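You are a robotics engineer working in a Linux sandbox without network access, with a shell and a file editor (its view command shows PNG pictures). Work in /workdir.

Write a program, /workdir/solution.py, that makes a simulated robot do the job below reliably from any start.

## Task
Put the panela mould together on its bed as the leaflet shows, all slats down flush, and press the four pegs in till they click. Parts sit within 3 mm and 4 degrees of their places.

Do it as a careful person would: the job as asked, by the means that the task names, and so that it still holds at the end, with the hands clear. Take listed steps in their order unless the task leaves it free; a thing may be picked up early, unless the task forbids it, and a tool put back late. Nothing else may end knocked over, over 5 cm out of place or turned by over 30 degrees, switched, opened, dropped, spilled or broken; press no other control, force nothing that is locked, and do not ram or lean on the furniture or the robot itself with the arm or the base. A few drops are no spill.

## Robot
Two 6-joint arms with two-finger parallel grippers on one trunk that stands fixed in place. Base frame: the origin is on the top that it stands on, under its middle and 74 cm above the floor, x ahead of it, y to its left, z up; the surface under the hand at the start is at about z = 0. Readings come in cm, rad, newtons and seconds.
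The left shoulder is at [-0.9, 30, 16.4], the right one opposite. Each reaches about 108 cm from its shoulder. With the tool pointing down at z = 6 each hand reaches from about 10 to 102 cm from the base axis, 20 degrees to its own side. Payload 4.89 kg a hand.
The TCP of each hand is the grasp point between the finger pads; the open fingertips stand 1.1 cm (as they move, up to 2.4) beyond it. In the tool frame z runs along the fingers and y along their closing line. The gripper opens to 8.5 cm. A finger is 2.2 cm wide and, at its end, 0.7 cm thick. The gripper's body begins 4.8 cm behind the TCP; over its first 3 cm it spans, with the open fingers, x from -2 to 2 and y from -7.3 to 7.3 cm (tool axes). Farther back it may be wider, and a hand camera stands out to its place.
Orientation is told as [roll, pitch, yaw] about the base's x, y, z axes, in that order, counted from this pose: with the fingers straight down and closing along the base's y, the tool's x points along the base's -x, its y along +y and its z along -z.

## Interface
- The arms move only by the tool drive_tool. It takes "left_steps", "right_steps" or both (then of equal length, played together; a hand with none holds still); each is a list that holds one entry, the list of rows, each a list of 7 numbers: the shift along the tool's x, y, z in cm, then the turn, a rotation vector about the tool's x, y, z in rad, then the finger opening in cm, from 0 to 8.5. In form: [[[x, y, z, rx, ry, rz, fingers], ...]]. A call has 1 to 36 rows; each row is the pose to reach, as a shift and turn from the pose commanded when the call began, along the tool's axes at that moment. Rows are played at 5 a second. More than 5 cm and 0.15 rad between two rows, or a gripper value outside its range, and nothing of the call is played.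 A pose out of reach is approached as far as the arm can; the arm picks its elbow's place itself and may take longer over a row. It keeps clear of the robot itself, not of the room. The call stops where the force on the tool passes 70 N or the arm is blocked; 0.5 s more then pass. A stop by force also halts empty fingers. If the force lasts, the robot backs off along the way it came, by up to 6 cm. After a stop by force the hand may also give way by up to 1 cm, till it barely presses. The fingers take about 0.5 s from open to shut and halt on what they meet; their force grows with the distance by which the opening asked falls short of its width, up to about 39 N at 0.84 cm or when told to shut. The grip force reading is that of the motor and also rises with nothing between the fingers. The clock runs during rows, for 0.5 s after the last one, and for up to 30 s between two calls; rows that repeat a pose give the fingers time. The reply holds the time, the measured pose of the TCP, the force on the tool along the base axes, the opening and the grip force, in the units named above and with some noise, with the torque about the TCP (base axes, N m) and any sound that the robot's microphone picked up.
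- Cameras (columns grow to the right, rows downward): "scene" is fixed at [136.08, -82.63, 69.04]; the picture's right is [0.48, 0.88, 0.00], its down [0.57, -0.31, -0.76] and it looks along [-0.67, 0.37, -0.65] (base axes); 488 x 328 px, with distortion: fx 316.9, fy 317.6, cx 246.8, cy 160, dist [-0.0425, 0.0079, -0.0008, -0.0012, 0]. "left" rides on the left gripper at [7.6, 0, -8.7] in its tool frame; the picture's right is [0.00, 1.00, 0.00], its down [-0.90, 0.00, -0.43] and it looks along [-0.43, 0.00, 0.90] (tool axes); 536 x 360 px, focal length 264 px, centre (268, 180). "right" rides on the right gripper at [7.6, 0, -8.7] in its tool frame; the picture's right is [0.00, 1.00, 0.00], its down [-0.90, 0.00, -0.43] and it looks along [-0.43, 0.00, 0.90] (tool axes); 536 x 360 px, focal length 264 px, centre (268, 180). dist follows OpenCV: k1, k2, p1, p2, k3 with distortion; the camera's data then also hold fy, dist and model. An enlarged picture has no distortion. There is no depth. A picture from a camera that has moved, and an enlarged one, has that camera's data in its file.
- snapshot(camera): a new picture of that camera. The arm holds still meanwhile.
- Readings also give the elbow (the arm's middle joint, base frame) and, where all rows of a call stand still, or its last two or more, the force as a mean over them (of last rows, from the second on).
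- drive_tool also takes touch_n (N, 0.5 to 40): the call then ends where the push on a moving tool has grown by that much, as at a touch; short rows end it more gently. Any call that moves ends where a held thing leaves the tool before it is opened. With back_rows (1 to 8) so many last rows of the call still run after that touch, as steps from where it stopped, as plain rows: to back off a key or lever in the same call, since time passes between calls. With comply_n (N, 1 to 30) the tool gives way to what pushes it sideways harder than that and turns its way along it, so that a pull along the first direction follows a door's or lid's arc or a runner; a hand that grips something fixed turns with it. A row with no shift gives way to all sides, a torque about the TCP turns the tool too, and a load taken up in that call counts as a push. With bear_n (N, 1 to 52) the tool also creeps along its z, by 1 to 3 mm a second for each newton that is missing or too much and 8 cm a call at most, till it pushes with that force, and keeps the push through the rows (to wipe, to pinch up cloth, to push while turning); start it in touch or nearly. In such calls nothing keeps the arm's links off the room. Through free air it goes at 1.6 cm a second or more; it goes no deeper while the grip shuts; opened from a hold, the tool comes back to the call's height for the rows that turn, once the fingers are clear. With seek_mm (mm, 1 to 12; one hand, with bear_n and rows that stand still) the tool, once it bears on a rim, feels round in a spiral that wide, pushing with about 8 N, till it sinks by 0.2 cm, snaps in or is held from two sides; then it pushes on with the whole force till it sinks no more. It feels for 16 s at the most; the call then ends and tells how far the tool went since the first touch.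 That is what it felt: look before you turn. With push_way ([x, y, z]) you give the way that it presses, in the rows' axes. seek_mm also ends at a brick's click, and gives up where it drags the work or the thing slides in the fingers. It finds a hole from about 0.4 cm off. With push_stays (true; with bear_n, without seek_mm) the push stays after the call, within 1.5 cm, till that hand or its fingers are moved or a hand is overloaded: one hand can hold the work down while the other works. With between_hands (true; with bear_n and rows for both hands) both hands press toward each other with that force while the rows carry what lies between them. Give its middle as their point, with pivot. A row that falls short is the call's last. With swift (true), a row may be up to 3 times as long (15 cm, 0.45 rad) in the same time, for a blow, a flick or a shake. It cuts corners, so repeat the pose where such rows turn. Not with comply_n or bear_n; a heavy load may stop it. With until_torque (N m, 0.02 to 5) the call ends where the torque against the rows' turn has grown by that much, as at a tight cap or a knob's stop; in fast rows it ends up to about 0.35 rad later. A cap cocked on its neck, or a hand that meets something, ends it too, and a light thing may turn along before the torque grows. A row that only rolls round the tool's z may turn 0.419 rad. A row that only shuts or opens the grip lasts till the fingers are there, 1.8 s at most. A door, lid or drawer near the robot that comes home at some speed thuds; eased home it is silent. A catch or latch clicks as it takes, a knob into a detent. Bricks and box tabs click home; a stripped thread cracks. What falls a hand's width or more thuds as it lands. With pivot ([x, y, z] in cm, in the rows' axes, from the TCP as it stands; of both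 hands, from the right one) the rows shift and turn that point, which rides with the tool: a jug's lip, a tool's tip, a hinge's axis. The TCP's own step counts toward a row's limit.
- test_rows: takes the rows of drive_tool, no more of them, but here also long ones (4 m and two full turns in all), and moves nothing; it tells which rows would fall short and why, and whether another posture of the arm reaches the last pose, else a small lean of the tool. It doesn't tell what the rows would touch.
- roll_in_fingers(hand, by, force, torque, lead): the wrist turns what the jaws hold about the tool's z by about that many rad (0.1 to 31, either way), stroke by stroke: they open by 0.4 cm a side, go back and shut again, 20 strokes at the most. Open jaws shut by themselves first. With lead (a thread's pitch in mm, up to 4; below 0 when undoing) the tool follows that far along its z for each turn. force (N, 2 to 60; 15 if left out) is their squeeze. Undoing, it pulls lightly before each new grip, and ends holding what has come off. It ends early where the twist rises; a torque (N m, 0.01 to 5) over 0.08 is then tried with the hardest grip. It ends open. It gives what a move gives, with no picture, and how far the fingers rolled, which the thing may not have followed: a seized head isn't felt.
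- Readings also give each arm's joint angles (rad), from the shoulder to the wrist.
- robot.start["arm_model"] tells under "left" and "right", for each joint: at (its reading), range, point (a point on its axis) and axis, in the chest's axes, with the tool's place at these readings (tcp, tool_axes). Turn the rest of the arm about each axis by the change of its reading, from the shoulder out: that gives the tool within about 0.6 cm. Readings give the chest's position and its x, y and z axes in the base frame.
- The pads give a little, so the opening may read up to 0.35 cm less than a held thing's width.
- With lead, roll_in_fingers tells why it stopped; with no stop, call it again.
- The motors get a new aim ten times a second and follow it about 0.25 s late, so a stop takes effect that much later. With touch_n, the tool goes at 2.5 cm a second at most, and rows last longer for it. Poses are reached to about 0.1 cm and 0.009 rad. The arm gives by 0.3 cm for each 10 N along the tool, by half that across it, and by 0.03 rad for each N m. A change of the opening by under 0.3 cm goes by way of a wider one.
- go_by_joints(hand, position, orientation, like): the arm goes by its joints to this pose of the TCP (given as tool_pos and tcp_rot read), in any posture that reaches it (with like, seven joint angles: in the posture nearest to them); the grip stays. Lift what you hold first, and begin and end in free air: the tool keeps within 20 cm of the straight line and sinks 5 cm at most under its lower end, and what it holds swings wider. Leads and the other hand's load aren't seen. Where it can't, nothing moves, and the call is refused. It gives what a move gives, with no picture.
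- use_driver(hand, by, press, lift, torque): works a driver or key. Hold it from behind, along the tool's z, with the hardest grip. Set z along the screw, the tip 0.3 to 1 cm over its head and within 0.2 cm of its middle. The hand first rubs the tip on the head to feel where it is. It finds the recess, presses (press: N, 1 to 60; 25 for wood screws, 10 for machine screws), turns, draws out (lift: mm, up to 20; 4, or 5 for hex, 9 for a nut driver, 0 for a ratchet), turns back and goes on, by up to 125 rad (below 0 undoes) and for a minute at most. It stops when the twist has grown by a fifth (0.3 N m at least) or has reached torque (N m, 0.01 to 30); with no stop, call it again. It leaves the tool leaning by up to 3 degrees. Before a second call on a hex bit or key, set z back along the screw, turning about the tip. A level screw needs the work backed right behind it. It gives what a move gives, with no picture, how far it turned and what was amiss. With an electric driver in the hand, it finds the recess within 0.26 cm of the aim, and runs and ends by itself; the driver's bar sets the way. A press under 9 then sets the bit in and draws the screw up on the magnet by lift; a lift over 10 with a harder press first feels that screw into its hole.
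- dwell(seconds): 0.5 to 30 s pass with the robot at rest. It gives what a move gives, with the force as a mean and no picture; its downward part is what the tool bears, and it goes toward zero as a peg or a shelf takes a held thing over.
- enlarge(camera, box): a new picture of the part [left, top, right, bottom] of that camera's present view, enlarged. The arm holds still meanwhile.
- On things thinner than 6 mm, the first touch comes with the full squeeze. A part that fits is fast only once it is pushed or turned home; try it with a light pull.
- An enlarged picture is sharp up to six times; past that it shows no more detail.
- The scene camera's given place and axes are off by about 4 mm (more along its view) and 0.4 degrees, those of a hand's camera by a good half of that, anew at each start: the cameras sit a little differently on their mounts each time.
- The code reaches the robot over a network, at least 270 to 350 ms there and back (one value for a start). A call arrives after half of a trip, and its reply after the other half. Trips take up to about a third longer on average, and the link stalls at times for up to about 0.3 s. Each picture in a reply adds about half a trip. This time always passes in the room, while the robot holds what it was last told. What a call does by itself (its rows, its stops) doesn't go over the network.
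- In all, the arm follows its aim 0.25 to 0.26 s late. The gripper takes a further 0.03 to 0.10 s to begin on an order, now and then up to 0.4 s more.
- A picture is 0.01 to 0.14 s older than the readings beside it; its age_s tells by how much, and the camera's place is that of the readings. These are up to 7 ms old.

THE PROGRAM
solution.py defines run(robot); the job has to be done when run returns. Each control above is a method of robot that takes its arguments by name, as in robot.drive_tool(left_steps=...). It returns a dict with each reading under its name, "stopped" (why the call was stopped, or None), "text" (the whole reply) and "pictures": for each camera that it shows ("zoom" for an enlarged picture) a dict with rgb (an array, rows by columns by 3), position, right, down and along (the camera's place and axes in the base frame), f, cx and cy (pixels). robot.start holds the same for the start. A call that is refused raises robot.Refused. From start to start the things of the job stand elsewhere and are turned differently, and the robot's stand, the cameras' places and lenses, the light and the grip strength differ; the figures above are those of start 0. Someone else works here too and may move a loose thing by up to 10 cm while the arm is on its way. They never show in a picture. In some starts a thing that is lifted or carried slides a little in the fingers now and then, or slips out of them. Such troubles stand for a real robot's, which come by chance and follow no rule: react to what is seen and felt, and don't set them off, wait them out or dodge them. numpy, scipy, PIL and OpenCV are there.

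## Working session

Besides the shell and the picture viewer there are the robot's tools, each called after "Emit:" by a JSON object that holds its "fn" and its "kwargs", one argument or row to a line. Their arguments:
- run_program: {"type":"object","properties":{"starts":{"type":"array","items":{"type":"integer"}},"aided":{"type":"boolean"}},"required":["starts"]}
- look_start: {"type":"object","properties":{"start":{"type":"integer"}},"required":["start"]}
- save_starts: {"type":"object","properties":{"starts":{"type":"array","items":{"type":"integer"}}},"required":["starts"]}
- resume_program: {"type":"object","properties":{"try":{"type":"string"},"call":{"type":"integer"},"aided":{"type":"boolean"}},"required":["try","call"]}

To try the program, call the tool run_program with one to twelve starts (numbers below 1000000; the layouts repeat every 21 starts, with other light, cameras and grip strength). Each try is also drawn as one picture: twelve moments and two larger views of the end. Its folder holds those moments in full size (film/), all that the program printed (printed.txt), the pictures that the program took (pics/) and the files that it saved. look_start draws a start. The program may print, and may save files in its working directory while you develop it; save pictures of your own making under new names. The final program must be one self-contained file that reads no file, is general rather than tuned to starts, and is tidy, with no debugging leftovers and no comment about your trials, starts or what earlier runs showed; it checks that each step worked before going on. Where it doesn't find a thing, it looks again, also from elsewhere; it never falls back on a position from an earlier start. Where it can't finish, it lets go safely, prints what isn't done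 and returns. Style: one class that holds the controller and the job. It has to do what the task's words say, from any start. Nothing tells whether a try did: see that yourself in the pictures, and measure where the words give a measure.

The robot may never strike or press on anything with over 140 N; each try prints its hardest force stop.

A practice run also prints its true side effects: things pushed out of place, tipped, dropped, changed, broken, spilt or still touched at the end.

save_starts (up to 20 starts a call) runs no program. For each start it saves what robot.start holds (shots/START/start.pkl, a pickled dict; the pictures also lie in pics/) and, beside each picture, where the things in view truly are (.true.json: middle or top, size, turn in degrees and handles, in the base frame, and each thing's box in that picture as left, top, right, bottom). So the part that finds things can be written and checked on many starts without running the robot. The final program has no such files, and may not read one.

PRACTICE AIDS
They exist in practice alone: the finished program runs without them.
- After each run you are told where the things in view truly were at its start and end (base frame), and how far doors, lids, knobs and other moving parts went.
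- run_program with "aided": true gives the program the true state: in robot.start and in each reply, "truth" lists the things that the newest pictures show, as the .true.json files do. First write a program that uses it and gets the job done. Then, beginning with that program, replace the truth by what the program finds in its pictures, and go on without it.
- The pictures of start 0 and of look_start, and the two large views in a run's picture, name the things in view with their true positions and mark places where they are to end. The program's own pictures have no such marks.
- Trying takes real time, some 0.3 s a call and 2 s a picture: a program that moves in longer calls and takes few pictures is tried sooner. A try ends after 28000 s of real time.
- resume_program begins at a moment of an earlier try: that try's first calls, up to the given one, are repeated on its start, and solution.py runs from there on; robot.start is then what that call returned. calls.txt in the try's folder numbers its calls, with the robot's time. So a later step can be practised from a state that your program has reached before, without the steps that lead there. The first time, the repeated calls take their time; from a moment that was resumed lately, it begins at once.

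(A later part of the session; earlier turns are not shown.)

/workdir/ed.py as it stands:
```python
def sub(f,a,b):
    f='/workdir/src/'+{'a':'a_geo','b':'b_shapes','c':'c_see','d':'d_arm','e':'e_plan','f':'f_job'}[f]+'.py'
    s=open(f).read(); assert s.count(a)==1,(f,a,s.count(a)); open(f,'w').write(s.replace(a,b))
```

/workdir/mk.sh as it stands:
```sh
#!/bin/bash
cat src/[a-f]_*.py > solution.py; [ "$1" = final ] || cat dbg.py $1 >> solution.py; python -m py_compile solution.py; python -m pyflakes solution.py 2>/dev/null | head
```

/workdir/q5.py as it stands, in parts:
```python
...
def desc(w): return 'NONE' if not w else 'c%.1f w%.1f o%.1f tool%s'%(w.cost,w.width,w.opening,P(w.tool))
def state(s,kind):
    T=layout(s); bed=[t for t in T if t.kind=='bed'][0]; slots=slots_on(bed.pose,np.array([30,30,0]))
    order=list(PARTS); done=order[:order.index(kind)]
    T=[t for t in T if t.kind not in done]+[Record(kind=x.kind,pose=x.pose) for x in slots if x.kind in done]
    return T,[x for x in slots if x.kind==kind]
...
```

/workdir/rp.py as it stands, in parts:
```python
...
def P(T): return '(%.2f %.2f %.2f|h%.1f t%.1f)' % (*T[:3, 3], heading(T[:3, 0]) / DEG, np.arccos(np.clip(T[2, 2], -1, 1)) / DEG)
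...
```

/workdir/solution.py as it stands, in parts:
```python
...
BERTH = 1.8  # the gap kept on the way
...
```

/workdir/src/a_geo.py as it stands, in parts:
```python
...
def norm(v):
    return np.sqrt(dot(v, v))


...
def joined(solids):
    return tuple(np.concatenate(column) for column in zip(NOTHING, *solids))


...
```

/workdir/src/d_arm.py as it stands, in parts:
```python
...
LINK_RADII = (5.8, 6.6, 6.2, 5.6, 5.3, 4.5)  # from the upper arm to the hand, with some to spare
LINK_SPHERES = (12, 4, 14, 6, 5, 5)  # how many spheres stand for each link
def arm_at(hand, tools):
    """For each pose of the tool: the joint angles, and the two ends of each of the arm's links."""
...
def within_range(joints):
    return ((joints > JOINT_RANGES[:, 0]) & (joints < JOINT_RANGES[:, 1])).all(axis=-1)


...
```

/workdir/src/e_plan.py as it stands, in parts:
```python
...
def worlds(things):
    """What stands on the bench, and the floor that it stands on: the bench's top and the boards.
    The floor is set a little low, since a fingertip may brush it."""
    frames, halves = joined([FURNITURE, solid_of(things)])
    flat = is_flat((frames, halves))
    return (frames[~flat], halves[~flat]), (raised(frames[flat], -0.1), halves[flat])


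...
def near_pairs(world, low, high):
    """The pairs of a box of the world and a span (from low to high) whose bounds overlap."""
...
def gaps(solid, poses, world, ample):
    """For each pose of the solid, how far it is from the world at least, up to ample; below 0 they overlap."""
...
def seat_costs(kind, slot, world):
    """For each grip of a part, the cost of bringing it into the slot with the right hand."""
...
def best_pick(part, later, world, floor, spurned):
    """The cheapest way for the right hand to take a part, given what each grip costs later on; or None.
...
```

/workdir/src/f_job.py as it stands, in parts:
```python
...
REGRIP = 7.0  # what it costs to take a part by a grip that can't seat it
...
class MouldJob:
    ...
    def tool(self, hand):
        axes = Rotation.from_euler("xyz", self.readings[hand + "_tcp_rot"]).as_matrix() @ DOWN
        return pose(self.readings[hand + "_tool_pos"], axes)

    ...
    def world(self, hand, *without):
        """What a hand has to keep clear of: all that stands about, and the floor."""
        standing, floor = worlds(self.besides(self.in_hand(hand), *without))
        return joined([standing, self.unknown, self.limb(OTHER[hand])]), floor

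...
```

```bash
cd /workdir && cat src/f_job.py | head -340
```

```text
# ---------------------------------------------------------------- the job

Trouble = RuntimeError  # a step did not go as planned
HANDS = ("left", "right")
OTHER = {"left": "right", "right": "left"}
SEATED = 0.25  # how far from its place a seated part may seem to be
SWEEPS = [(25 * DEG, 0), (80 * DEG, 8), (130 * DEG, -10)]  # slant to the bench's length, shift across it
STEPS = 70  # steps of the assembly, failed ones included, after which the robot gives up
REGRIP = 7.0  # what it costs to take a part by a grip that can't seat it


def slots_on(bed, watcher):
    """The parts' places, in the leaflet's order and the farthest from the watcher first. Counted up
    from its seat, a part is looked at from hover, may catch on each of the rims and is let go at release."""
    level, across, slots = BED_TOP + SLAT_HEIGHT / 2, turn(np.pi / 2 * Z), []
    heads, notches = BED_TOP + SLAT_HEIGHT + HEAD_HALF, (SLAT_HEIGHT, SLAT_HEIGHT / 2)
    for kind, places, hover, rims, release in (
            ("long slat", [pose((0, y, level)) for y in LONG_AT], 4.8, (1.25,), 0),
            ("cross slat", [pose((x, 0, level), across) for x in CROSS_AT], 4.8, notches, 0),
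            ("end beam", [pose((x, 0, level), across) for x in BEAM_AT], 4.8, notches, 0),
            ("peg", [pose((x, y, heads)) for x, y in product(BEAM_AT, HOLE_AT)], 6.3, (5.0,), 2.5)):
        slots += [Record(kind=kind, pose=place, hover=hover, rims=rims, release=release, part=None, done=False)
                  for place in sorted(bed @ places, key=lambda place: -norm(place[:3, 3] - watcher))]
    return slots


def misfit(kind, first, second):
    """How far apart the ends of a part are in two poses."""
    half = SHAPES[kind].half
    ends = [HEAD_HALF * Z, -PEG_TIP * Z] if kind == "peg" else CORNERS * half * (1, 0, 0.5)
    return norm(carry(first, ends) - carry(second, ends)).max()


def sits_in(slot, part):
    """Whether a part is all but down on a slot's seat."""
    in_line = part.kind == "peg" or abs(part.pose[:3, 0] @ slot.pose[:3, 0]) > 0.99
    return in_line and part.pose[2, 2] > 0.99 and norm((part.pose - slot.pose)[:3, 3]) < 2 * SEATED


def among(thing, things):
    return any(thing is one for one in things)


def samples_of(kind, place):
    return carry(place, SHAPES[kind].outline[:150, 0])


class MouldJob:
    """Finds the parts, seats them one by one with the right hand and presses the pegs home.
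    The left hand watches from the side, and holds a slat while the right one changes its grip."""

    def __init__(self, robot):
        self.robot = robot
        self.readings = dict(robot.start)
        self.cameras = {name: new_camera() for name in ("left", "right", "scene")}
        self.start_views = {}
        self.opening = dict.fromkeys(HANDS, WIDEST)
        self.held = dict.fromkeys(HANDS)
        self.things, self.slots, self.spurned = [], [], []
        self.unknown = box((38, 200), (-200, 200), (0, 27))
        self.lost_at = None

    # ------------------------------------------------------------ readings and what is known

    def call(self, control, **arguments):
        try:
            reply = getattr(self.robot, control)(**arguments)
        except self.robot.Refused as refusal:
            raise Trouble(f"{control} was refused: {refusal}")
        self.readings.update(reply)
        for hand, held in self.held.items():
            if held:
                held.part.pose = self.tool(hand) @ inverse(held.grip)
        return reply

    def tool(self, hand):
        axes = Rotation.from_euler("xyz", self.readings[hand + "_tcp_rot"]).as_matrix() @ DOWN
        return pose(self.readings[hand + "_tool_pos"], axes)

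    def width(self, hand):
        return float(np.clip(self.readings[hand + "_gripper_width"], 0, WIDEST))

    def fixture(self, kind):
        return next((thing for thing in self.things if thing.kind == kind), None)

    def besides(self, *some):
        return [thing for thing in self.things if not among(thing, some)]

    def in_hand(self, hand):
        return self.held[hand] and self.held[hand].part

    def loose(self, kind):
        placed = [slot.part for slot in self.slots] + [self.in_hand(hand) for hand in HANDS]
        return [thing for thing in self.besides(*placed) if thing.kind == kind]

    def limb(self, hand):
        tool = self.tool(hand)
        return joined([arm_solid(hand, tool), moved(tool, hand_solid(round(self.width(hand), 1)))])

    def world(self, hand, *without):
        """What a hand has to keep clear of: all that stands about, and the floor."""
        standing, floor = worlds(self.besides(self.in_hand(hand), *without))
        return joined([standing, self.unknown, self.limb(OTHER[hand])]), floor

    def load(self, hand):
        held = self.held[hand]
        if held:
            return joined([hand_solid(held.width), moved(inverse(held.grip), SHAPES[held.part.kind].solid)])
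        return hand_solid(self.opening[hand])

    # ------------------------------------------------------------ moving

    def drive(self, hand, path, **options):
        """Play poses of the tool as rows. Tells whether all were played."""
        for some in np.array_split([*path, path[-1]], len(path) // 22 + 1):
            steps = inverse(self.tool(hand)) @ some
            rows = [[*map(float, (*step[:3, 3], *turn_of(step), self.opening[hand]))] for step in steps]
            stopped = self.call("drive_tool", **{hand + "_steps": [rows]}, **options)["stopped"]
            for holder, held in self.held.items():
                if held and (self.width(holder) < 0.4 or holder == hand and "left the tool" in (stopped or "")):
                    self.held[holder], self.lost_at = None, held.part.pose[:3, 3]
                    self.things = self.besides(held.part)
                    raise Trouble(f"the {held.part.kind} slipped out of the {holder} hand")
            if stopped:
                return False
        return True

    def slide(self, hand, goal, step=2.0, **options):
        return self.drive(hand, path_through(hand, [self.tool(hand), goal], step), **options)

    def go(self, hand, goal):
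        world = joined([*self.world(hand), UNSEEN if hand == "left" else NOTHING])
        for flare in (0.22, 0.08, 0.02):
            path = route(hand, self.tool(hand), goal, self.load(hand), world, flare)
            if path is not None:
                break
        else:
            raise Trouble(f"there is no clear way for the {hand} hand")
        if not self.drive(hand, path) or norm((self.tool(hand) - goal)[:3, 3]) > 1:
            raise Trouble(f"the {hand} hand did not get where it was going")

    def set_fingers(self, hand, opening):
        self.opening[hand] = min(opening, WIDEST)
        self.drive(hand, [self.tool(hand)])

    def let_go(self, hand, by=HOVER):
        held, self.held[hand] = self.held[hand], None
        self.set_fingers(hand, max(held.width, self.width(hand)) + 1.0)
        self.slide(hand, drawn_back(self.tool(hand), by))

    def grasp(self, hand, part, way):
        """Slide the open fingers onto a part and shut them; where that fails, draw back."""
        start = self.tool(hand)
        self.slide(hand, drawn_back(way.tool, 2.5), touch_n=6)
        if norm((self.tool(hand) - drawn_back(way.tool, 2.5))[:3, 3]) < 0.6:
            self.slide(hand, way.tool, 1.0, touch_n=6)
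        if norm((self.tool(hand) - way.tool)[:3, 3]) < 0.45:
            self.set_fingers(hand, 0)
            if abs(self.width(hand) - way.width + 0.05) < 0.35:
                grip = way.grip @ inverse(way.tool) @ self.tool(hand)
                self.held[hand], self.spurned = Record(part=part, grip=grip, width=way.width), []
                return
            self.set_fingers(hand, way.opening)
        self.slide(hand, start)
        raise Trouble(f"the {hand} hand did not get hold of the {part.kind}")

    # ------------------------------------------------------------ looking

    def view(self, name, picture):
        view = make_view(picture, self.cameras[name], self.width(name) if name in HANDS else None)
        view.blocked = joined([self.limb(hand) for hand in HANDS if hand != name])
        return view

    def enlarged(self, name, middle, zoom):
        half = self.start_views[name].size / zoom / 2
        middle = np.clip(middle, half, self.start_views[name].size - half)
        frame = np.rint([*(middle - half), *(middle + half)]).astype(int).tolist()
        return self.view(name, self.call("enlarge", camera=name, box=frame)["pictures"]["zoom"])

    def close_up(self, name, points, margin):
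        """A view from a camera as it stands, enlarged to the points and a margin round them."""
        plain = self.start_views[name]
        lens = Record(f=plain.f, centre=plain.centre,
                      pose=(self.tool(name) @ CAMERA if name in HANDS else plain.given) @ self.cameras[name].mount)
        pixels = np.clip(project(lens, points), 0, plain.size)
        per_cm = plain.f / norm(points.mean(axis=0) - lens.pose[:3, 3])
        zoom = min(*(plain.size / (np.ptp(pixels, axis=0) + 2 * margin * per_cm)), 22 / per_cm, 6)
        return self.enlarged(name, (pixels.min(axis=0) + pixels.max(axis=0)) / 2, max(zoom, 1.05))

    def glance(self, kind, place):
        """Views of a thing from all the cameras that see some of it."""
        views = [self.close_up(name, samples_of(kind, place), 3) for name in self.cameras]
        return [view for view in views if shown(kind, place, view, NOTHING) > 0.15]

    def look_round(self, points, count, aways, margin):
        """Take the right hand's camera to several sides of the points."""
        self.set_fingers("right", WIDEST)
        views = []
        for tool in viewpoints(points.mean(axis=0), points, count, aways, self.tool("right"), self.load("right"),
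                               joined(self.world("right", *self.things_at(points)))):
            with suppress(Trouble):
                self.go("right", tool)
                views.append(self.close_up("right", points, margin))
        return views

    def things_at(self, points):
        return [thing for thing in self.things
                if thing.kind in PARTS and np.median(distance(solid_of([thing]), points)) < 0.2]

    def sweep(self, side, aside):
        """Pictures all along the bench, seen from one side (an angle to its length) and then from the other."""
        self.set_fingers("right", WIDEST)
        views = []
        for i, along in enumerate(spaced(24, 120, 12)):
            if not self.fixture("leaflet"):
                self.find_fixture("leaflet", views + list(self.start_views.values()))
            for away, dip, share in product((44, 36), (72, 60, 50), (1, 0.5)):
                with suppress(Trouble):
                    bearing = ALONG_BENCH + (-1) ** i * side * share
                    self.go("right", looking_at(carry(BENCH, (along, aside, 0)), away, bearing, dip * DEG))
                    views.append(self.enlarged("right", self.start_views["right"].size * (0.5, 0.44), 1.3))
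                    break
        return views

    def find_fixture(self, kind, views):
        self.things += find(kind, 1, views, self.things)
        if self.fixture("leaflet") and len(self.unknown[0]):
            self.unknown = box((25, 200), (-200, 200), (0, 10))

    def follow(self, thing, views):
        """Note where the bed, a board or the leaflet has got to, if the views show that it has moved."""
        kind, others = thing.kind, solid_of(self.besides(thing))
        if not shown_twice(kind, thing.pose, views, others, 0.25):
            return
        place, score = best_fit(kind, [thing.pose], views, others)
        if score < FAINT:
            for found in find(kind, 1, views, [one for one in self.besides(thing) if one.kind in FIXTURES]):
                if found.score > PLAIN and norm((found.pose - place)[:3, 3]) < 15:
                    half_turn = np.pi * (kind == "bed" and found.pose[:3, 0] @ place[:3, 0] < 0)
                    place, score = found.pose @ pose(axes=turn(half_turn * Z)), found.score
        if score > max(agreement(kind, thing.pose, views, others) + 0.1, FAINT):
            riders = self.slots + [slot.part for slot in self.slots if slot.part] if kind == "bed" else []
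            for rider in riders:
                rider.pose = place @ inverse(thing.pose) @ rider.pose
            thing.pose = place

    def take_in(self, views, kinds=PARTS, anyhow=False):
        """Bring what is known up to date with these views. Returns the loose parts that they show."""
        if self.slots:
            for thing in filter(None, map(self.fixture, FIXTURES)):
                self.follow(thing, views)
        seen = []
        for kind in kinds:
            for thing in self.loose(kind):
                others = solid_of(self.besides(thing))
                if shown_twice(kind, thing.pose, views, others, 0.6):
                    thing.pose, thing.score = best_fit(kind, [thing.pose], views, others)
                    seen.append(thing)
            doubtful = [thing for thing in self.loose(kind) if thing.score < SURE]
            self.things = self.besides(*doubtful)
            count = PARTS[kind] - sum(thing.kind == kind for thing in self.things)
            found = find(kind, count, views, self.things, anyhow) if count > 0 else []
            kept = []
            for thing in sorted(found + doubtful, key=lambda thing: -thing.score):
                if thing.score > FAINT and len(kept) < count and not overlaps(kind, thing.pose, solid_of(kept), 0.25):
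                    kept.append(thing)
            self.things += kept
            seen += found
        for slot in self.slots:
            slot.part = slot.part or next((part for part in self.loose(slot.kind) if sits_in(slot, part)), None)
        return [part for part in seen if among(part, self.loose(part.kind))]

    def survey(self):
        """Find the bed and the parts, and fit the cameras' mounts to them."""
        self.start_views = {name: self.view(name, self.robot.start["pictures"][name]) for name in self.cameras}
        for hand in HANDS:
            self.slide(hand, raised(self.tool(hand), max(36 - self.tool(hand)[2, 3], 0)), 3.5)
        self.slide("left", pose((40, 36, 36), DOWN), 3.5)
        self.start_views["scene"] = self.view("scene", self.call("snapshot", camera="scene")["pictures"]["scene"])
        views = []
        for side, aside in SWEEPS:
            views += self.sweep(side, aside)
            for kind in ("leaflet", "bed", "rack"):
                if not self.fixture(kind):
                    self.find_fixture(kind, views)
            if self.fixture("bed") and self.fixture("rack"):
                break
        bed, rack = self.fixture("bed"), self.fixture("rack")
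        if not bed or not rack:
            raise Trouble("the bed and the rack were not found")
        views += self.look_round(samples_of("bed", bed.pose), 3, (33,), 1)
        calibrate(self.cameras["right"], [bed, rack], views, FLAT, (1.2, 0.7, 0.5, 0.3, 0.2, 0.1, 0.1))
        self.take_in(views, ("end beam", "cross slat"))
        self.things += find("board", 1, views, self.things)
        self.take_in(views, ("long slat", "peg"))
        self.unknown = NOTHING
        self.slots = slots_on(bed.pose, self.watch()[:3, 3])
        self.go("left", self.watch())
        for name in ("left", "scene"):
            some = [self.close_up(name, samples_of(thing.kind, thing.pose), 3)
                    for thing in filter(None, map(self.fixture, FIXTURES[:3]))]
            for view in some:
                view.blocked = joined([view.blocked, solid_of(filter(None, [self.fixture("leaflet")]))])
            marks = self.besides(self.fixture("leaflet"))
            aim_roughly(self.cameras[name], marks, some)
            calibrate(self.cameras[name], marks, some, FIXED, (0.6, 0.5, 0.4, 0.3, 0.2, 0.1))
        if leaflet := self.fixture("leaflet"):
            views += self.glance("leaflet", leaflet.pose)
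            for axis in (X, Y, X):
                starts = [leaflet.pose @ pose(by * axis) for by in (0, -1, 1, -2, 2)]
                leaflet.pose, leaflet.score = best_fit("leaflet", starts, views, solid_of(self.besides(leaflet)))

    def watch(self):
        """Where the left hand watches the bed from."""
        middle = self.fixture("bed").pose[:3, 3] + 6 * Z
        return looking_at(middle, 62, heading(middle - SHOULDER * MIRROR["left"]) - 45 * DEG, 25 * DEG)

    def look_for_lost(self):
        """Look for what has gone, round where it was last."""
        spot, self.lost_at = self.lost_at * (1, 1, 0) + 3 * Z, None
        points = spot + CORNERS * (14, 14, 1)
        views = self.look_round(points, 3, (30, 38), 4) + [self.close_up("scene", points, 4)]
        self.take_in(views, anyhow=True)

    def search(self, kind):
        """Look all over the bench for a part, and then closely round the bed and the boards."""
        known = sum(thing.kind == kind for thing in self.things)
        rounds = [partial(self.sweep, *sweep) for sweep in SWEEPS[::-1]]
        for thing, end in product(filter(None, map(self.fixture, FIXTURES[:3])), (1, -1)):
            points = carry(thing.pose, CORNERS * (10, 16, 1) + (10 * end, 0, 3))
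            rounds.append(partial(self.look_round, points, 4, (28,), 2))
        for look in rounds:
            views = look() + [self.enlarged("scene", self.start_views["scene"].centre, 1.05)]
            for anyhow in (False, True):
                self.take_in(views, [kind], anyhow)
                if sum(thing.kind == kind for thing in self.things) > known:
                    return True
        return False
```

```bash
cd /workdir && cat src/f_job.py | tail -n +341
```

```text
    def inspect(self, part):
        """Look closely at a part. Returns it as it is seen now."""
        points = samples_of(part.kind, part.pose)
        views = self.look_round(points, 3, (22, 28, 35), 4) + [self.close_up("scene", points, 4)]
        for kinds, anyhow in ((PARTS, False), ([part.kind], True)):
            seen = [thing for thing in self.take_in(views, kinds, anyhow)
                    if thing.kind == part.kind and thing.score > (FAINT + PLAIN) / 2]
            if seen:
                return min(seen, key=lambda thing: norm(thing.pose[:3, 3] - points.mean(axis=0)))
        self.things, self.lost_at = self.besides(part), points.mean(axis=0)
        raise Trouble(f"the {part.kind} is not where it was")

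    def measure_held(self, hand):
        """See how a part sits in the fingers now."""
        held = self.held[hand]
        views = self.glance(held.part.kind, held.part.pose)
        others = solid_of(self.besides(held.part))
        place, score = fit_in_fingers(held.part.kind, self.tool(hand), held.grip, views, others)
        if score > FAINT:
            held.part.pose, held.grip = place, inverse(place) @ self.tool(hand)
        return score > FAINT

    # ------------------------------------------------------------ handling parts

    def way_to_pick(self, part, later):
        return best_pick(part, later, *self.world("right", part), self.spurned)

    def failures(self, part):
        """How often the fingers have missed a part where it is now."""
        return sum(distance(solid_of([part]), tool[None, :3, 3])[0] < 3 for tool in self.spurned)

    def pick(self, part, later):
        """Take up a part, or the one like it that is seen in its place."""
        part = self.inspect(part)
        way = self.way_to_pick(part, later)
        if (not way or self.failures(part) > 1) and self.shift(part, later):
            part = self.inspect(part)
            way = self.way_to_pick(part, later)
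        if not way:
            self.spurned.append(part.pose)
            raise Trouble(f"the fingers can't get at the {part.kind}")
        self.spurned.append(way.tool)  # till it has worked
        self.opening["right"] = way.opening
        self.go("right", drawn_back(way.tool, HOVER))
        views = [self.close_up(name, samples_of(part.kind, part.pose), 3) for name in ("right", "scene")]
        if agreement(part.kind, part.pose, views, solid_of(self.besides(part))) < FAINT and self.failures(part) < 2:
            raise Trouble(f"the {part.kind} seems to have moved")
        self.grasp("right", part, way)
        self.slide("right", drawn_back(self.tool("right"), HOVER))

    def touch(self, tool, beyond):
        """Bring the shut fingertips down to this pose of the tool and that far beyond, or till they meet something."""
        self.slide("right", raised(self.tool("right"), 1))
        self.set_fingers("right", 0)
        self.go("right", raised(tool, 3))
        if self.slide("right", raised(tool, 1), touch_n=3):
            self.slide("right", raised(tool, -beyond), 0.4, touch_n=2.5)

    def shift(self, part, later):
        """Bring a part out into the open with a fingertip. Tells whether there was a way to."""
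        stroke = best_shift(part, later, *self.world("right", part))
        if not stroke:
            return False
        on_top = part.kind != "peg"
        self.touch(stroke.tool, 0.7 * on_top)
        if on_top:
            self.slide("right", raised(self.tool("right"), -0.25))
        start = self.tool("right")
        self.slide("right", shifted(start, stroke.shift), 0.5, touch_n=14 if on_top else 4)
        part.pose, self.spurned = shifted(part.pose, 0.9 * (self.tool("right") - start)[:3, 3]), []
        self.slide("right", shifted(self.tool("right"), 0.4 * Z - 0.3 * unit(stroke.shift)))
        self.slide("right", raised(self.tool("right"), HOVER))
        return True

    def set_down(self, hand):
        """Lay what a hand holds on a free patch of a board."""
        held = self.held[hand]
        boards = [board for board in map(self.fixture, ("board", "rack")) if board]
        for tool in places_to_rest(hand, held, boards, self.world(hand))[:40:8]:
            try:
                self.go(hand, raised(tool, HOVER))
            except Trouble:
                if not self.held[hand]:
                    raise
            else:
                self.slide(hand, tool, 1.0, touch_n=4)
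                self.let_go(hand)
                return
        raise Trouble(f"there is no place to lay down the {held.part.kind}")

    def regrip(self, later):
        """Let the left hand hold the slat by its end and turn it upright, and take it again from above."""
        part, bed = self.in_hand("right"), self.fixture("bed")
        board = (self.fixture("board") or bed).pose[:3, 3]
        spots = np.array([board + share * (bed.pose[:3, 3] - board) for share in (0.3, 0, 0.6, 1)])
        ways = handovers(self.held["right"], spots, joined(worlds(self.besides(part))))
        if not ways:
            raise Trouble(f"there is no way to hand over the {part.kind}")
        way = ways[0]
        self.go("right", way.offer)
        self.measure_held("right")
        way.opening = self.opening["left"] = way.width + 3
        self.go("left", drawn_back(part.pose @ way.grip, 6))
        self.measure_held("right")
        way.tool = part.pose @ way.grip
        self.grasp("left", part, way)
        self.let_go("right", 8)
        self.go("left", way.upright)
        self.take_from_left(later)
        self.opening["left"] = WIDEST
        self.go("left", self.watch())

    def take_from_left(self, later):
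        part = self.in_hand("left")
        for look in range(2):
            self.measure_held("left")
            way = self.way_to_pick(part, later)
            if not way:
                raise Trouble(f"the fingers can't get at the {part.kind} in the left hand")
            self.opening["right"] = way.opening = way.width + 2.5
            self.go("right", drawn_back(way.tool, HOVER))
        self.spurned.append(way.tool)
        self.grasp("right", part, way)
        self.let_go("left", 7)

    def seat_for(self, slot):
        """Which way round the held part best goes into the slot: its pose there, or None."""
        held = self.held["right"]
        places = raised(slot.pose, slot.release) @ spins_of(slot.kind)
        tools = places @ held.grip
        costs = put_costs("right", tools, held.width, (0, 2, slot.hover - slot.release), joined(self.world("right")))
        yaw = stance("right", self.tool("right"))[5]
        costs += [0.3 * abs(stance("right", tool)[5] - yaw) for tool in tools]
        if slot.kind == "peg":  # the left camera should see its shaft, and how it has swung between the pads
            eye, shaft = (self.tool("left") @ CAMERA)[:3, 3], carry(raised(slot.pose, slot.hover), [-2 * Z, -5 * Z])
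            for i, tool in enumerate(raised(tools, slot.hover - slot.release)):
                covered = hidden(moved(tool, self.load("right")), shaft + 1.2 * unit(eye - shaft), eye, -0.3)
                costs[i] += 2 * covered.mean() - 1.5 * abs(tool[:3, 1] @ unit(eye - shaft[0]))
        from_above = held.grip[2, 2] < -0.3 and np.isclose(held.width, 2 * SHAPES[slot.kind].half[1])
        return places[costs.argmin()] if from_above and np.isfinite(costs.min()) else None

    def insert(self, slot):
        """Bring the held part over its slot, see how it sits in the fingers, lower it in and let go."""
        held, bed = self.held["right"], self.fixture("bed")
        for attempt in range(5):
            place = self.seat_for(slot)
            if place is None:
                raise Trouble(f"the {slot.kind} can't be seated as it is held")
            self.go("right", raised(place @ held.grip, slot.hover - slot.release + 1))
            expected, slot_was = held.part.pose, slot.pose
            self.follow(bed, self.glance("bed", bed.pose))
            if not self.measure_held("right"):
                raise Trouble(f"the {slot.kind} is not seen in the fingers")
            if misfit(slot.kind, expected, held.part.pose) > 0.5 or slot.pose is not slot_was:
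                continue
            goal = place @ held.grip
            for rise in [rim + above for rim, above in product(slot.rims, (0.6, 0.5))] + [slot.release - 0.1]:
                if not self.slide("right", raised(goal, rise - slot.release), 1.0, touch_n=8):
                    break
            rise = (self.tool("right") - goal)[2, 3] + slot.release
            if rise < slot.rims[-1] + (0.2 if attempt > 2 else -0.7):
                self.let_go("right")
                self.things = self.besides(held.part)
                return
            self.slide("right", raised(goal, slot.hover - slot.release))
        self.lost_at = slot.pose[:3, 3]
        raise Trouble(f"the {slot.kind} did not go in")

    def look_into(self, slot, views):
        """See whether a part stands in the slot, and whether it is down on its seat."""
        kind, half = slot.kind, SHAPES[slot.kind].half
        self.things, slot.part = self.besides(slot.part), None
        starts = [raised(slot.pose, rise) for rise in ((0, 1, 2, 3) if kind == "peg" else (0, 1, 1.8, 3.6))]
        if kind != "peg":
            starts += [raised(slot.pose, rise) @ pose(axes=turn(way * rise / half[0] * Y))
                       for rise, way in product((0.7, 1.8), (1, -1))]
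        place, score = best_fit(kind, starts, views, solid_of(self.things))
        off = (inverse(slot.pose) @ place)[:3]
        upright = off[2, 2] > 0.98 and (kind == "peg" or abs(off[2, 1]) < 0.1)
        if score > PLAIN and upright and norm(off[:2, 3]) < 0.4 and off[2, 3] < slot.rims[0] - 0.5:
            slot.part = Record(kind=kind, pose=raised(slot.pose, off[2, 3]) if kind == "peg" else place, score=score)
            self.things.append(slot.part)
        down = slot.part is not None and misfit(kind, slot.pose, slot.part.pose) < SEATED
        slot.done = down and (slot.done or kind != "peg")
        if down:
            slot.part.pose = slot.pose
        return down

    def press_home(self, slot):
        """Press a peg in till it clicks, or a slat down where it stands highest."""
        for force in (25, 45):
            spot = max((top_of(slot.part, share) for share in (0, -0.5, 0.5)), key=lambda top: top[2])
            seat = slot.pose[2, 3] + (HEAD_HALF if slot.kind == "peg" else SLAT_HEIGHT / 2)
            tools = touches([spot], [0], ALL_ROUND)
            costs = stroke_costs(tools, (seat - spot[2]) * Z, joined(self.world("right", slot.part)))
            if not np.isfinite(costs.min()):
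                raise Trouble(f"the fingers can't get at the {slot.kind} to press it")
            tool = tools[costs.argmin()]
            self.touch(tool, 0.7)
            self.drive("right", [self.tool("right")] * 8, bear_n=force)
            clicked = "snap" in self.readings["text"] or "click" in self.readings["text"]
            felt_down = abs(self.tool("right")[2, 3] - fingertip(0) - seat) < SEATED
            self.slide("right", raised(tool, HOVER))
            if slot.kind == "peg" and felt_down and (clicked or force > 25):
                slot.part.pose, slot.done = slot.pose, True
            else:
                self.look_into(slot, self.glance(slot.kind, raised(slot.pose, 1)))
            if slot.done or not slot.part:
                break
        if not slot.done:
            slot.part, self.lost_at = None, None if slot.part else slot.pose[:3, 3]
            raise Trouble(f"the {slot.kind} did not go home")

    def fill(self, slot):
        """One try at getting a part into a slot. One that has fallen onto the bed is taken first."""
        later = seat_costs(slot.kind, slot, joined(self.world("right", *self.loose(slot.kind))))
        costs, bed = [], solid_of([self.fixture("bed")])
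        for part in self.loose(slot.kind):
            way = self.way_to_pick(part, np.minimum(later, REGRIP))
            on_bed = part.pose[2, 3] > BED_TOP and overlaps(part.kind, raised(part.pose, -3), bed, 0.5)
            costs.append((way.cost if way else 20) + 3 * self.failures(part) - 20 * on_bed)
        self.pick(self.loose(slot.kind)[np.argmin(costs)], np.minimum(later, REGRIP))
        if self.seat_for(slot) is None:
            if slot.kind == "peg":
                return self.set_down("right")
            self.regrip(later)
        self.insert(slot)
        self.look_into(slot, self.glance(slot.kind, raised(slot.pose, 1)))
        if not slot.part:
            self.lost_at = slot.pose[:3, 3]
            raise Trouble(f"the {slot.kind} is not seen in its place")

    def check_mould(self, slots):
        """Look at the mould from all sides, and see how these slots are filled."""
        bed = self.fixture("bed")
        points = bed.pose[:3, 3] + (CORNERS * (14, 10, 3) + (0, 0, 6)) @ bed.pose[:3, :3].T
        views = self.look_round(points, 3, (30,), 1) + [self.close_up(name, points, 1) for name in ("left", "scene")]
        self.follow(bed, views)
        for slot in slots:
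            strays = [part for part in self.loose(slot.kind) if norm((part.pose - slot.pose)[:2, 3]) < 0.5]
            self.things = self.besides(*strays)
            self.look_into(slot, views)

    def recover(self, slot):
        """After trouble: empty the hands, and see where things have got to."""
        if self.held["left"] and not self.held["right"]:
            with suppress(Trouble):
                self.take_from_left(np.zeros(len(grips_of(self.in_hand("left").kind).costs)))
        for hand in HANDS:
            if self.held[hand]:
                self.set_down(hand)
        if norm((self.tool("left") - self.watch())[:3, 3]) > 1:
            self.opening["left"] = WIDEST
            self.go("left", self.watch())
        if self.lost_at is not None and norm((self.lost_at - self.fixture("bed").pose[:3, 3])[:2]) < 20:
            self.check_mould([one for one in self.slots if one.part or one is slot])
        if self.lost_at is not None and not slot.part:
            self.look_for_lost()
        self.lost_at = None

    def assemble(self):
        """Work through the slots in their order till a look at the finished mould finds them all done."""
        troubled = None
        for _ in range(STEPS):
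            slot = next((slot for slot in self.slots if not slot.done), None)
            try:
                if troubled:
                    self.recover(troubled)
                    troubled = None
                elif not slot:
                    self.check_mould(self.slots)
                    if all(slot.done for slot in self.slots):
                        return
                elif slot.part:
                    self.press_home(slot)
                elif self.loose(slot.kind):
                    self.fill(slot)
                elif not self.search(slot.kind):
                    print(f"No {slot.kind} is to be seen on the bench.")
                    break
            except Trouble as trouble:
                print(f"Trying again: {trouble}.")
                troubled = troubled or slot
        raise Trouble("the mould could not be finished")

    def withdraw(self):
        """Put down what is still held, and lift the hands clear."""
        for hand in HANDS:
            with suppress(Trouble):
                if self.held[hand]:
                    self.set_down(hand)
            with suppress(Trouble):
                if self.held[hand]:
                    self.slide(hand, raised(self.tool(hand), -self.tool(hand)[2, 3]), 1.0, touch_n=4)
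                    self.let_go(hand)
                self.slide(hand, raised(self.tool(hand), max(25 - self.tool(hand)[2, 3], 0)))

    def run(self):
        try:
            self.survey()
            self.assemble()
        except Trouble as trouble:
            print(f"Stopping: {trouble}.")
        finally:
            self.withdraw()
            missing = [slot.kind for slot in self.slots if not slot.done] if self.slots else list(PARTS)
            print(f"Not in place: {', '.join(missing)}." if missing else "All slats are flush and all pegs are home.")


def run(robot):
    MouldJob(robot).run()
```

```bash
cd /workdir && cp -r src src_bak3 && python - <<'E'
from ed import sub
sub('d',"LINK_RADII = (5.8, 6.6, 6.2, 5.6, 5.3, 4.5)","LINK_RADII = (5.2, 6.3, 4.9, 4.9, 4.9, 4.5)")
sub('d',"0.85 * np.array","0.9 * np.array")
E
cp solution.py sol_021.py; ./mk.sh; head -20 rp.py; nproc; time python q5.py p,l > o3.txt; diff o1.txt o3.txt; cat o2.txt | tail -8
```

```text
"""replay helpers: dumps(run), state(run,k), views(run,d)"""
from dev import *
import pickle
exec(compile(open('/workdir/src/f_job.py').read(),'f_job','exec'))
def dumps(run):
    f=open(f'/workdir/runs/{run}/dump.pkl','rb');L=[None]
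    while True:
        try: L.append(pickle.load(f))
        except EOFError: return L
def picfile(run,n,name):
    if n==0: return f'/workdir/runs/{run}/pics/000_{name}.png'
    C=[int(l.split()[0]) for l in open(f'/workdir/runs/{run}/calls.txt') if 'enlarge' in l or 'snapshot' in l]
    F=sorted((f for f in glob.glob(f'/workdir/runs/{run}/pics/*.png') if not os.path.basename(f).startswith('000')),key=lambda f:int(os.path.basename(f).split('_')[0]))
    return F[C.index(n)+len(F)-len(C)]
def things_of(d,key='things'): return [Record(**t) for t in d[key]]
def views(run,d,D=None):
    D=D or dumps(run); T=[x['tints'] for x in D[1:] if x['tints']][-1]; cams={}
    for n in T: cams[n]=new_camera(); cams[n].tints=np.tile(T[n],(8,1))
    V=[]
    for v in d['views']:
2
22d21
< done
12 peg (78.94 -47.29 1.11|h-58.1 t83.6) c9.4 w1.0 o1.7 tool(81.48 -46.29 3.02|h-158.7 t173.6) 
16 peg (75.66 -49.84 1.13|h-115.2 t97.7) c10.8 w1.0 o1.7 tool(78.37 -49.21 3.73|h13.1 t172.3) 
17 peg (69.76 -62.54 1.14|h-7.5 t97.9) c9.3 w2.0 o2.7 tool(69.71 -63.01 3.15|h-96.1 t177.9) 
19 peg (96.36 -45.50 1.15|h36.7 t83.8) c11.5 w7.1 o8.3 tool(94.71 -43.66 1.86|h41.9 t179.2) 
20 peg (76.19 -63.17 2.17|h-44.4 t82.0) c11.4 w7.1 o8.3 tool(74.20 -64.68 2.82|h122.7 t179.0) 
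20 peg (93.09 -74.23 1.03|h-104.5 t95.3) c12.5 w7.1 o8.3 tool(90.77 -74.64 2.69|h105.7 t164.1) 
2 long slat (91.90 -70.30 2.80|h30.0 t0.0) NONE drag None
9 long slat (99.32 -69.99 0.91|h55.0 t101.6) NONE drag (np.float64(19.4), array([-2.458, -1.72 ,  0.   ]))
real	2m20.305s
user	2m14.275s
sys	0m5.930s
```

```bash
cd /workdir && ls runs | tail -30; cat dbg.py; cat sm.sh lg.sh; cat q22.py
```

```text
019_start34
019_start35
019_start37
019_start38
019_start39
019_start40
019_start41
019_start51
020_start21
020_start22
020_start24
020_start25
020_start26
020_start36
020_start52
020_start53
020_start59
020_start72
021_start1002
021_start1003
021_start1004
021_start1005
021_start1006
021_start1007
021_start1008
021_start1009
021_start1010
021_start1011
021_start1012
021_start1013


# ================================================================ development only
import time as _time, pickle as _pickle, traceback as _tb
np.set_printoptions(precision=2, suppress=True, linewidth=200)
_S = Record(job=None, n=0, t0=_time.process_time(), pics=0, dumps=0, log=open('log.txt', 'w'))
def _say(*a):
    j = _S.job
    print('[%d|%.0f|%.0f]' % (_S.n, j.readings['time_s'], _time.process_time() - _S.t0), *a, file=_S.log, flush=True)
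def _p(T): return '(%.2f %.2f %.2f|h%.1f t%.1f)' % (*T[:3, 3], heading(T[:3, 0]) / DEG, np.arccos(np.clip(T[2, 2], -1, 1)) / DEG)
def _things(ts): return ' '.join('%s%s%.2f' % (t.kind[:4], _p(t.pose), t.score) for t in ts)
def _dump(tag, views, **k):
    _S.dumps += 1
    d = dict(k, tag=tag, views=[dict(n=getattr(v, 'n', 0), name=v.name, pose=v.pose, given=v.given, blocked=v.blocked, opening=v.opening) for v in views],
             things=[dict(vars(t)) for t in _S.job.things], tints={n: c.tints[::7] for n, c in _S.job.cameras.items()} if tag == 'take_in' and _S.dumps < 12 else None)
    with open('dump.pkl', 'ab') as f: _pickle.dump(d, f)
    return '#%d' % _S.dumps
def _wrapm(name, after=None, before=None):
    f = getattr(MouldJob, name)
    def g(self, *a, **k):
        _S.job = self
        b = before(self, *a, **k) if before else None
        try: r = f(self, *a, **k)
        except Trouble as e:
            if not getattr(e, 'told', 0) and not (name == 'go' and _S.sweep): _say('  !!', name, e, getattr(_S, 'shut', '') if name == 'grasp' else '')
            e.told = 1
            raise
        if after: after(self, r, b, *a, **k)
        return r
    setattr(MouldJob, name, g)
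def _wrapf(name, after):
    f = globals()[name]
    def g(*a, **k):
        r = f(*a, **k); after(r, *a, **k); return r
    globals()[name] = g
def _call(self, r, b, control, **k):
    _S.n += 1
    if self.readings['time_s'] > 2000: raise KeyError('too long')
    heard = [l for l in r['text'].split('\n') if 'heard' in l]
    if r['stopped'] or heard:
        h = 'left' if 'left_steps' in k else 'right'
        _say('   stop' if r['stopped'] else '   ', (r['stopped'] or '')[:70], heard, _p(self.tool(h)), r[h + '_ft_force'], r[h + '_gripper_width'])
_wrapm('call', _call)
def _view(self, r, b, name, picture): r.n, r.name, r.opening = _S.n, name, self.width(name) if name in HANDS else None
_wrapm('view', _view)
_wrapm('take_in', lambda s, r, b, views, kinds=PARTS, anyhow=False: _say(' take_in', _dump('take_in', views, before=b), len(views), 'anyhow' * anyhow, _things(r), [len(s.loose(k)) for k in PARTS]),
       lambda s, *a, **k: [dict(vars(t)) for t in s.things])
_wrapm('survey', lambda s, r, b: _say('survey', _things(t for t in s.things if t.kind in FIXTURES), *[(n, change_between(np.eye(4), c.mount) / (1, 1, 1, DEG, DEG, DEG)) for n, c in s.cameras.items()]))
_wrapm('fill', None, lambda s, slot: _say('FILL', slot.kind, _p(slot.pose)))
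_wrapm('grasp', lambda s, r, b, hand, part, way: _say(' grasped', hand, 'w', s.width(hand), 'err', (s.tool(hand) - way.tool)[:3, 3], s.readings[hand + '_ft_force']),
       lambda s, hand, part, way: _say(' grasp', hand, _p(way.tool), 'w%.1f o%.1f' % (way.width, way.opening), 'cost%.1f' % way.cost, 'grip', _p(way.grip)))
_wrapm('let_go', None, lambda s, hand, by=0: _say(' let_go', hand, _p(s.held[hand].part.pose)))
_wrapm('press_home', None, lambda s, slot: _say(' PRESS', _p(slot.part.pose)))
_wrapm('follow', lambda s, r, b, t, views: t.pose is not b and _say('  !! MOVED', _dump('follow', views), t.kind, _p(b), _p(t.pose)), lambda s, t, views: t.pose)
_wrapf('best_shift', lambda r, part, *a: _say('  DRAG', _p(part.pose), r and (r.cost, _p(r.tool), r.shift)))
_wrapm('set_fingers', lambda s, r, b, hand, o: o == 0 and setattr(_S, 'shut', s.width(hand)))
for _n in ('set_down', 'regrip', 'recover', 'search', 'look_for_lost', 'check_mould'): _wrapm(_n, None, lambda s, *a, _n=_n, **k: _say(_n.upper()))
for _n in ('go', 'inspect', 'pick', 'insert', 'take_from_left'): _wrapm(_n)
_wrapf('fit_in_fingers', lambda r, kind, tool, grip, views, others: _say('  in hand', _dump('held', views, kind=kind, place=r[0], tool=tool, grip=grip), [v.name[0] for v in views], 'score %.2f' % r[1], 'slid', tool[:3, :3].T @ (r[0] - tool @ inverse(grip))[:3, 3], turn_of(inverse(tool) @ r[0] @ grip) / DEG))
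_wrapf('best_fit', lambda r, *a, **k: setattr(_S, 'fit', r))
_wrapm('look_into', lambda s, r, b, slot, views: _say(' look_into', _dump('into', views, kind=slot.kind, place=_S.fit[0], slot=slot.pose), slot.kind[:4], r, ''.join(v.name[0] for v in views), 'score %.2f misfit %.2f' % (_S.fit[1], misfit(slot.kind, slot.pose, _S.fit[0])), slot.pose[:3, :3].T @ (_S.fit[0] - slot.pose)[:3, 3], turn_of(inverse(slot.pose) @ _S.fit[0]) / DEG))
_S.sweep = 0
_wrapm('sweep', lambda *a: setattr(_S, 'sweep', 0), lambda *a: setattr(_S, 'sweep', 1))
_run = run
def run(robot):
    try: _run(robot)
    except Exception:
        _say('EXC', _tb.format_exc()); print(_tb.format_exc()[-300:])
    _say('END')
#!/bin/bash
# unusual events only
for r in "$@"; do echo "== $r $(tail -1 runs/$r/log.txt)"; grep -a "!!\|DRAG\|REGRIP\|SET_DOWN\|SEARCH\|LOST\|EXC" runs/$r/log.txt | awk '{k=$0; sub(/^[^ ]* */,"",k); if(k!=p) print; p=k}' | cut -c1-150 | head -${N:-14}
awk '/CHECK_MOULD/{s=""} /look_into/{s=s" "$4":"$8"/"$10} END{print "  final:",s}' runs/$r/log.txt; done
#!/bin/bash
# lg.sh run [from-call to-call] : compact log
awk -F'[][|]' -v a=${2:-0} -v b=${3:-99999} '$2>=a && $2<=b' runs/$1/log.txt | grep -v "RECOVER\| grasped\|FILL" | sed 's/the force on the tool changed by as much as was as[ked;]*/touch/; s/ (right hand)//; s/\[\] //' | cut -c1-${4:-210}
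from rp import *
v=make_view(load('runs/021_start1009/pics/000_scene.png'),new_camera())
def px(u,w): return np.array([[(u/1.5625-22.5)/1.2195,w/1.5625/1.2195]])
def ab(p): return np.round([(p[0]-p[1])/2**.5,(p[0]+p[1])/2**.5,p[2]],1)
print('wall foot',ab(at_height(v,px(190,455),np.array([-74.]))[0]),ab(at_height(v,px(215,447),np.array([-74.]))[0]))
print('bench back corner',ab(at_height(v,px(178,320),np.array([0.]))[0]), ab(at_height(v,px(830,80),np.array([0.]))[0]))
for name,p in (('cab front low left',px(135,213)),('cab back low left',px(100,185)),('cab front low right',px(283,130))):
    print(name,[ab(at_height(v,p,np.array([z]))[0]) for z in (0.,10,20,30,40)])
# how far back do the arm's links go in the logged poses
import re
for run in sorted(glob.glob('runs/02[01]*')):
    D=dumps(run[5:]); T=np.array([v['given']@inverse(CAMERA) for d in D[1:] for v in d['views'] if v['name']=='right'])
    links=arm_at('right',T)[1][1:]; pts=links.reshape(-1,3); b=(pts[:,0]+pts[:,1])/2**.5
    print(run[9:],ab(pts[b.argmin()]),end=' ')
```

```bash
cd /workdir && python - <<'E'
from ed import sub
sub('e','''def clearance(hand, tools, load, world, ample=1.0):
    """For each pose of the tool, the least gap that the arm and the load (a solid in the tool's
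    frame) leave to the world, up to ample. It is far below 0 for a pose out of reach."""
    joints, links = arm_at(hand, tools)
    least, left = np.full(len(tools), -99.0), np.flatnonzero(within_range(joints))
    if len(left):
        least[left] = gaps(load, tools[left], world, ample)
        for (a, b), radius, count in zip(links[:, :, left], LINK_RADII, LINK_SPHERES):
            centres = np.linspace(a, b, count, axis=1).reshape(-1, 3)
            i, j = near_pairs(world, centres - radius - ample, centres + radius + ample)
            local = np.einsum("ni,nij->nj", centres[j] - world[0][i, :3, 3], world[0][i, :3, :3])
            np.minimum.at(least, left[j // count], norm(np.maximum(np.abs(local) - world[1][i], 0)) - radius)
    return least
''','''def arm_gaps(hand, tools, world, ample):
    """For each pose of the tool, the least gap that the arm leaves to the world, up to ample."""
    joints, links = arm_at(hand, tools)
    least, left = np.full(len(tools), OUT_OF_REACH), np.flatnonzero(within_range(joints))
    if len(left):
        least[left] = ample
        for (a, b), radius, count in zip(links[:, :, left], LINK_RADII, LINK_SPHERES):
            centres = np.linspace(a, b, count, axis=1).reshape(-1, 3)
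            i, j = near_pairs(world, centres - radius - ample, centres + radius + ample)
            local = np.einsum("ni,nij->nj", centres[j] - world[0][i, :3, 3], world[0][i, :3, :3])
            np.minimum.at(least, left[j // count], norm(np.maximum(np.abs(local) - world[1][i], 0)) - radius)
    return least


def clearance(hand, tools, load, world, ample=1.0):
    """The same for the arm together with its load, a solid in the tool's frame."""
    least = arm_gaps(hand, tools, world, ample)
    left = least > OUT_OF_REACH
    least[left] = np.minimum(least[left], gaps(load, tools[left], world, ample))
    return least
''')
sub('e','''HOVER = 4.5 ''','''OUT_OF_REACH = -99.0  # stands for the gap at a pose that the arm can't take
HOVER = 4.5 ''')
sub('e','''            totals += costs[some]
''','''            totals += costs[some] + BERTH - arm_gaps("right", tools[some], world, BERTH)
''')
E
./mk.sh; sed -i 's/^def desc(w): return .*/def desc(w): return "NONE" if not w else "c%.1f w%.1f o%.1f tool%s"%(w.cost,w.width,w.opening,P(w.tool))/' q5.py; time python q5.py p,l > o4.txt; diff o3.txt o4.txt; grep -a " grasp \|MOVED" runs/021_start1009/log.txt | cut -c1-150
```

```text
7c7
< 6 peg (74.91 -65.21 2.20|h-38.8 t79.4) c12.8 w7.1 o8.3 tool(73.27 -67.14 2.70|h138.4 t150.1) 
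---
> 6 peg (74.91 -65.21 2.20|h-38.8 t79.4) c13.7 w7.1 o8.3 tool(73.27 -67.14 2.70|h138.4 t150.1) 
11,12c11,12
< 11 peg (74.34 -57.31 2.03|h-32.2 t79.3) NONE drag (np.float64(11.2), array([-6.568, -7.541,  0.   ]))
< 12 peg (77.43 -64.87 2.23|h-74.3 t77.2) c9.3 w1.0 o2.2 tool(75.21 -66.64 3.54|h-141.6 t177.8) 
---
> 11 peg (74.34 -57.31 2.03|h-32.2 t79.3) NONE drag (np.float64(11.3), array([-6.568, -7.541,  0.   ]))
> 12 peg (77.43 -64.87 2.23|h-74.3 t77.2) c9.9 w1.0 o2.2 tool(74.59 -67.75 3.17|h-133.8 t157.9) 
20c20
< 2 long slat (91.90 -70.30 2.80|h30.0 t0.0) c6.8 w1.2 o4.2 tool(91.92 -69.10 5.02|h-160.2 t135.9) 
---
> 2 long slat (91.90 -70.30 2.80|h30.0 t0.0) c8.3 w1.2 o4.2 tool(91.92 -69.10 5.02|h-160.2 t135.9) 
[52|150|73]  grasp right (89.34 -64.81 4.58|h-139.0 t179.8) w1.2 o3.2 cost0.1 grip (0.00 0.00 1.80|h180.0 t180.0)
[83|208|86]  grasp right (92.88 -69.00 4.49|h-139.1 t165.0) w1.2 o3.2 cost0.4 grip (-0.10 0.00 1.72|h180.0 t165.0)
[115|266|97]  grasp right (91.20 -77.13 4.08|h-142.8 t173.0) w1.2 o3.2 cost1.2 grip (0.00 0.00 2.30|h180.0 t180.0)
[146|329|112]  grasp right (40.90 -11.80 4.57|h-134.2 t179.6) w1.2 o3.2 cost0.4 grip (2.84 0.00 1.80|h180.0 t180.0)
[179|391|124]  grasp right (49.50 -20.16 4.60|h-134.2 t179.9) w1.2 o3.2 cost0.4 grip (2.84 0.00 1.80|h180.0 t180.0)
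[212|454|137]  grasp right (41.25 -20.05 5.47|h-134.2 t179.8) w2.2 o4.2 cost1.5 grip (-2.82 0.00 2.68|h180.0 t180.0)
[245|518|148]  grasp right (38.05 -3.23 5.48|h-131.7 t179.8) w2.2 o4.2 cost1.5 grip (2.82 0.00 2.68|h180.0 t180.0)
[279|584|162]  grasp right (78.02 -27.96 7.16|h-38.6 t179.8) w2.0 o4.0 cost0.1 grip (0.00 0.00 1.19|h180.0 t180.0)
[318|659|172]  grasp right (72.80 -24.85 7.16|h-95.2 t179.9) w2.0 o4.0 cost0.1 grip (0.00 0.00 1.19|h180.0 t180.0)
[356|728|181]  grasp right (76.87 -73.06 3.70|h-90.0 t136.8) w2.0 o3.2 cost3.2 grip (1.53 0.00 0.93|h180.0 t140.0)
[395|800|189]  grasp right (83.58 -60.54 4.17|h-89.5 t152.5) w2.0 o3.2 cost5.1 grip (-2.07 0.00 0.89|h180.0 t120.0)
real	2m46.040s
user	2m40.779s
sys	0m5.733s
```

```bash
cd /workdir && cat > q23.py <<'E'
from q5 import *
for s in map(int,sys.argv[1:]):
  for kind in ('long slat','peg'):
    T,slots=state(s,kind)
    later=np.minimum(seat_costs(kind,slots[-1],joined(worlds([t for t in T if t.kind!=kind]))),REGRIP)
    seated=[Record(kind='peg',pose=x.pose) for x in slots] if kind=='peg' else []
    for part in [t for t in T if t.kind==kind]:
        W=worlds([t for t in T if t.kind!=kind]+seated)
        w=best_pick(part,later,*W,[])
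        if w:
            g=arm_gaps('right',w.tool[None],W[0],5.)[0]
            if g<3: print(s,kind,P(part.pose),desc(w),'arm gap %.2f'%g)
E
python q23.py 1 2 6 12 9 20
```

```text
1 long slat (91.30 -77.30 1.80|h37.0 t0.0) c1.4 w1.2 o3.2 tool(89.95 -78.10 4.09|h37.0 t173.0) arm gap 2.05
1 peg (77.34 -72.22 2.18|h8.2 t79.4) c4.4 w2.0 o3.2 tool(77.16 -73.50 3.92|h114.6 t138.7) arm gap 1.32
2 long slat (91.90 -70.30 2.80|h30.0 t0.0) c8.3 w1.2 o4.2 tool(91.92 -69.10 5.02|h-160.2 t135.9) arm gap 0.26
2 long slat (89.50 -62.60 2.80|h-135.0 t0.0) c3.1 w1.2 o4.2 tool(92.90 -58.64 4.53|h-135.0 t159.0) arm gap 0.86
2 long slat (97.40 -46.30 1.80|h137.0 t0.0) c1.0 w1.2 o3.2 tool(96.95 -45.88 4.02|h137.0 t165.0) arm gap 2.32
2 peg (86.56 -55.68 2.08|h22.6 t84.4) c3.5 w2.0 o3.2 tool(86.51 -55.57 3.86|h-64.3 t155.6) arm gap 2.25
2 peg (82.76 -47.17 2.05|h-39.8 t85.1) c12.8 w7.1 o8.3 tool(80.62 -48.72 3.27|h134.5 t175.1) arm gap 2.10
2 peg (76.17 -64.66 2.06|h17.8 t83.2) c5.5 w2.0 o3.2 tool(76.44 -63.87 4.15|h118.4 t152.8) arm gap 1.45
6 long slat (93.00 -66.50 2.80|h-132.0 t0.0) c0.4 w1.2 o3.2 tool(92.93 -66.58 4.52|h48.0 t165.0) arm gap 2.56
6 peg (74.91 -65.21 2.20|h-38.8 t79.4) c13.7 w7.1 o8.3 tool(73.27 -67.14 2.70|h138.4 t150.1) arm gap 0.83
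9 peg (61.70 -58.70 6.00|h0.0 t0.0) c0.3 w2.0 o4.0 tool(61.81 -58.67 7.15|h-165.0 t170.0) arm gap 2.07
```

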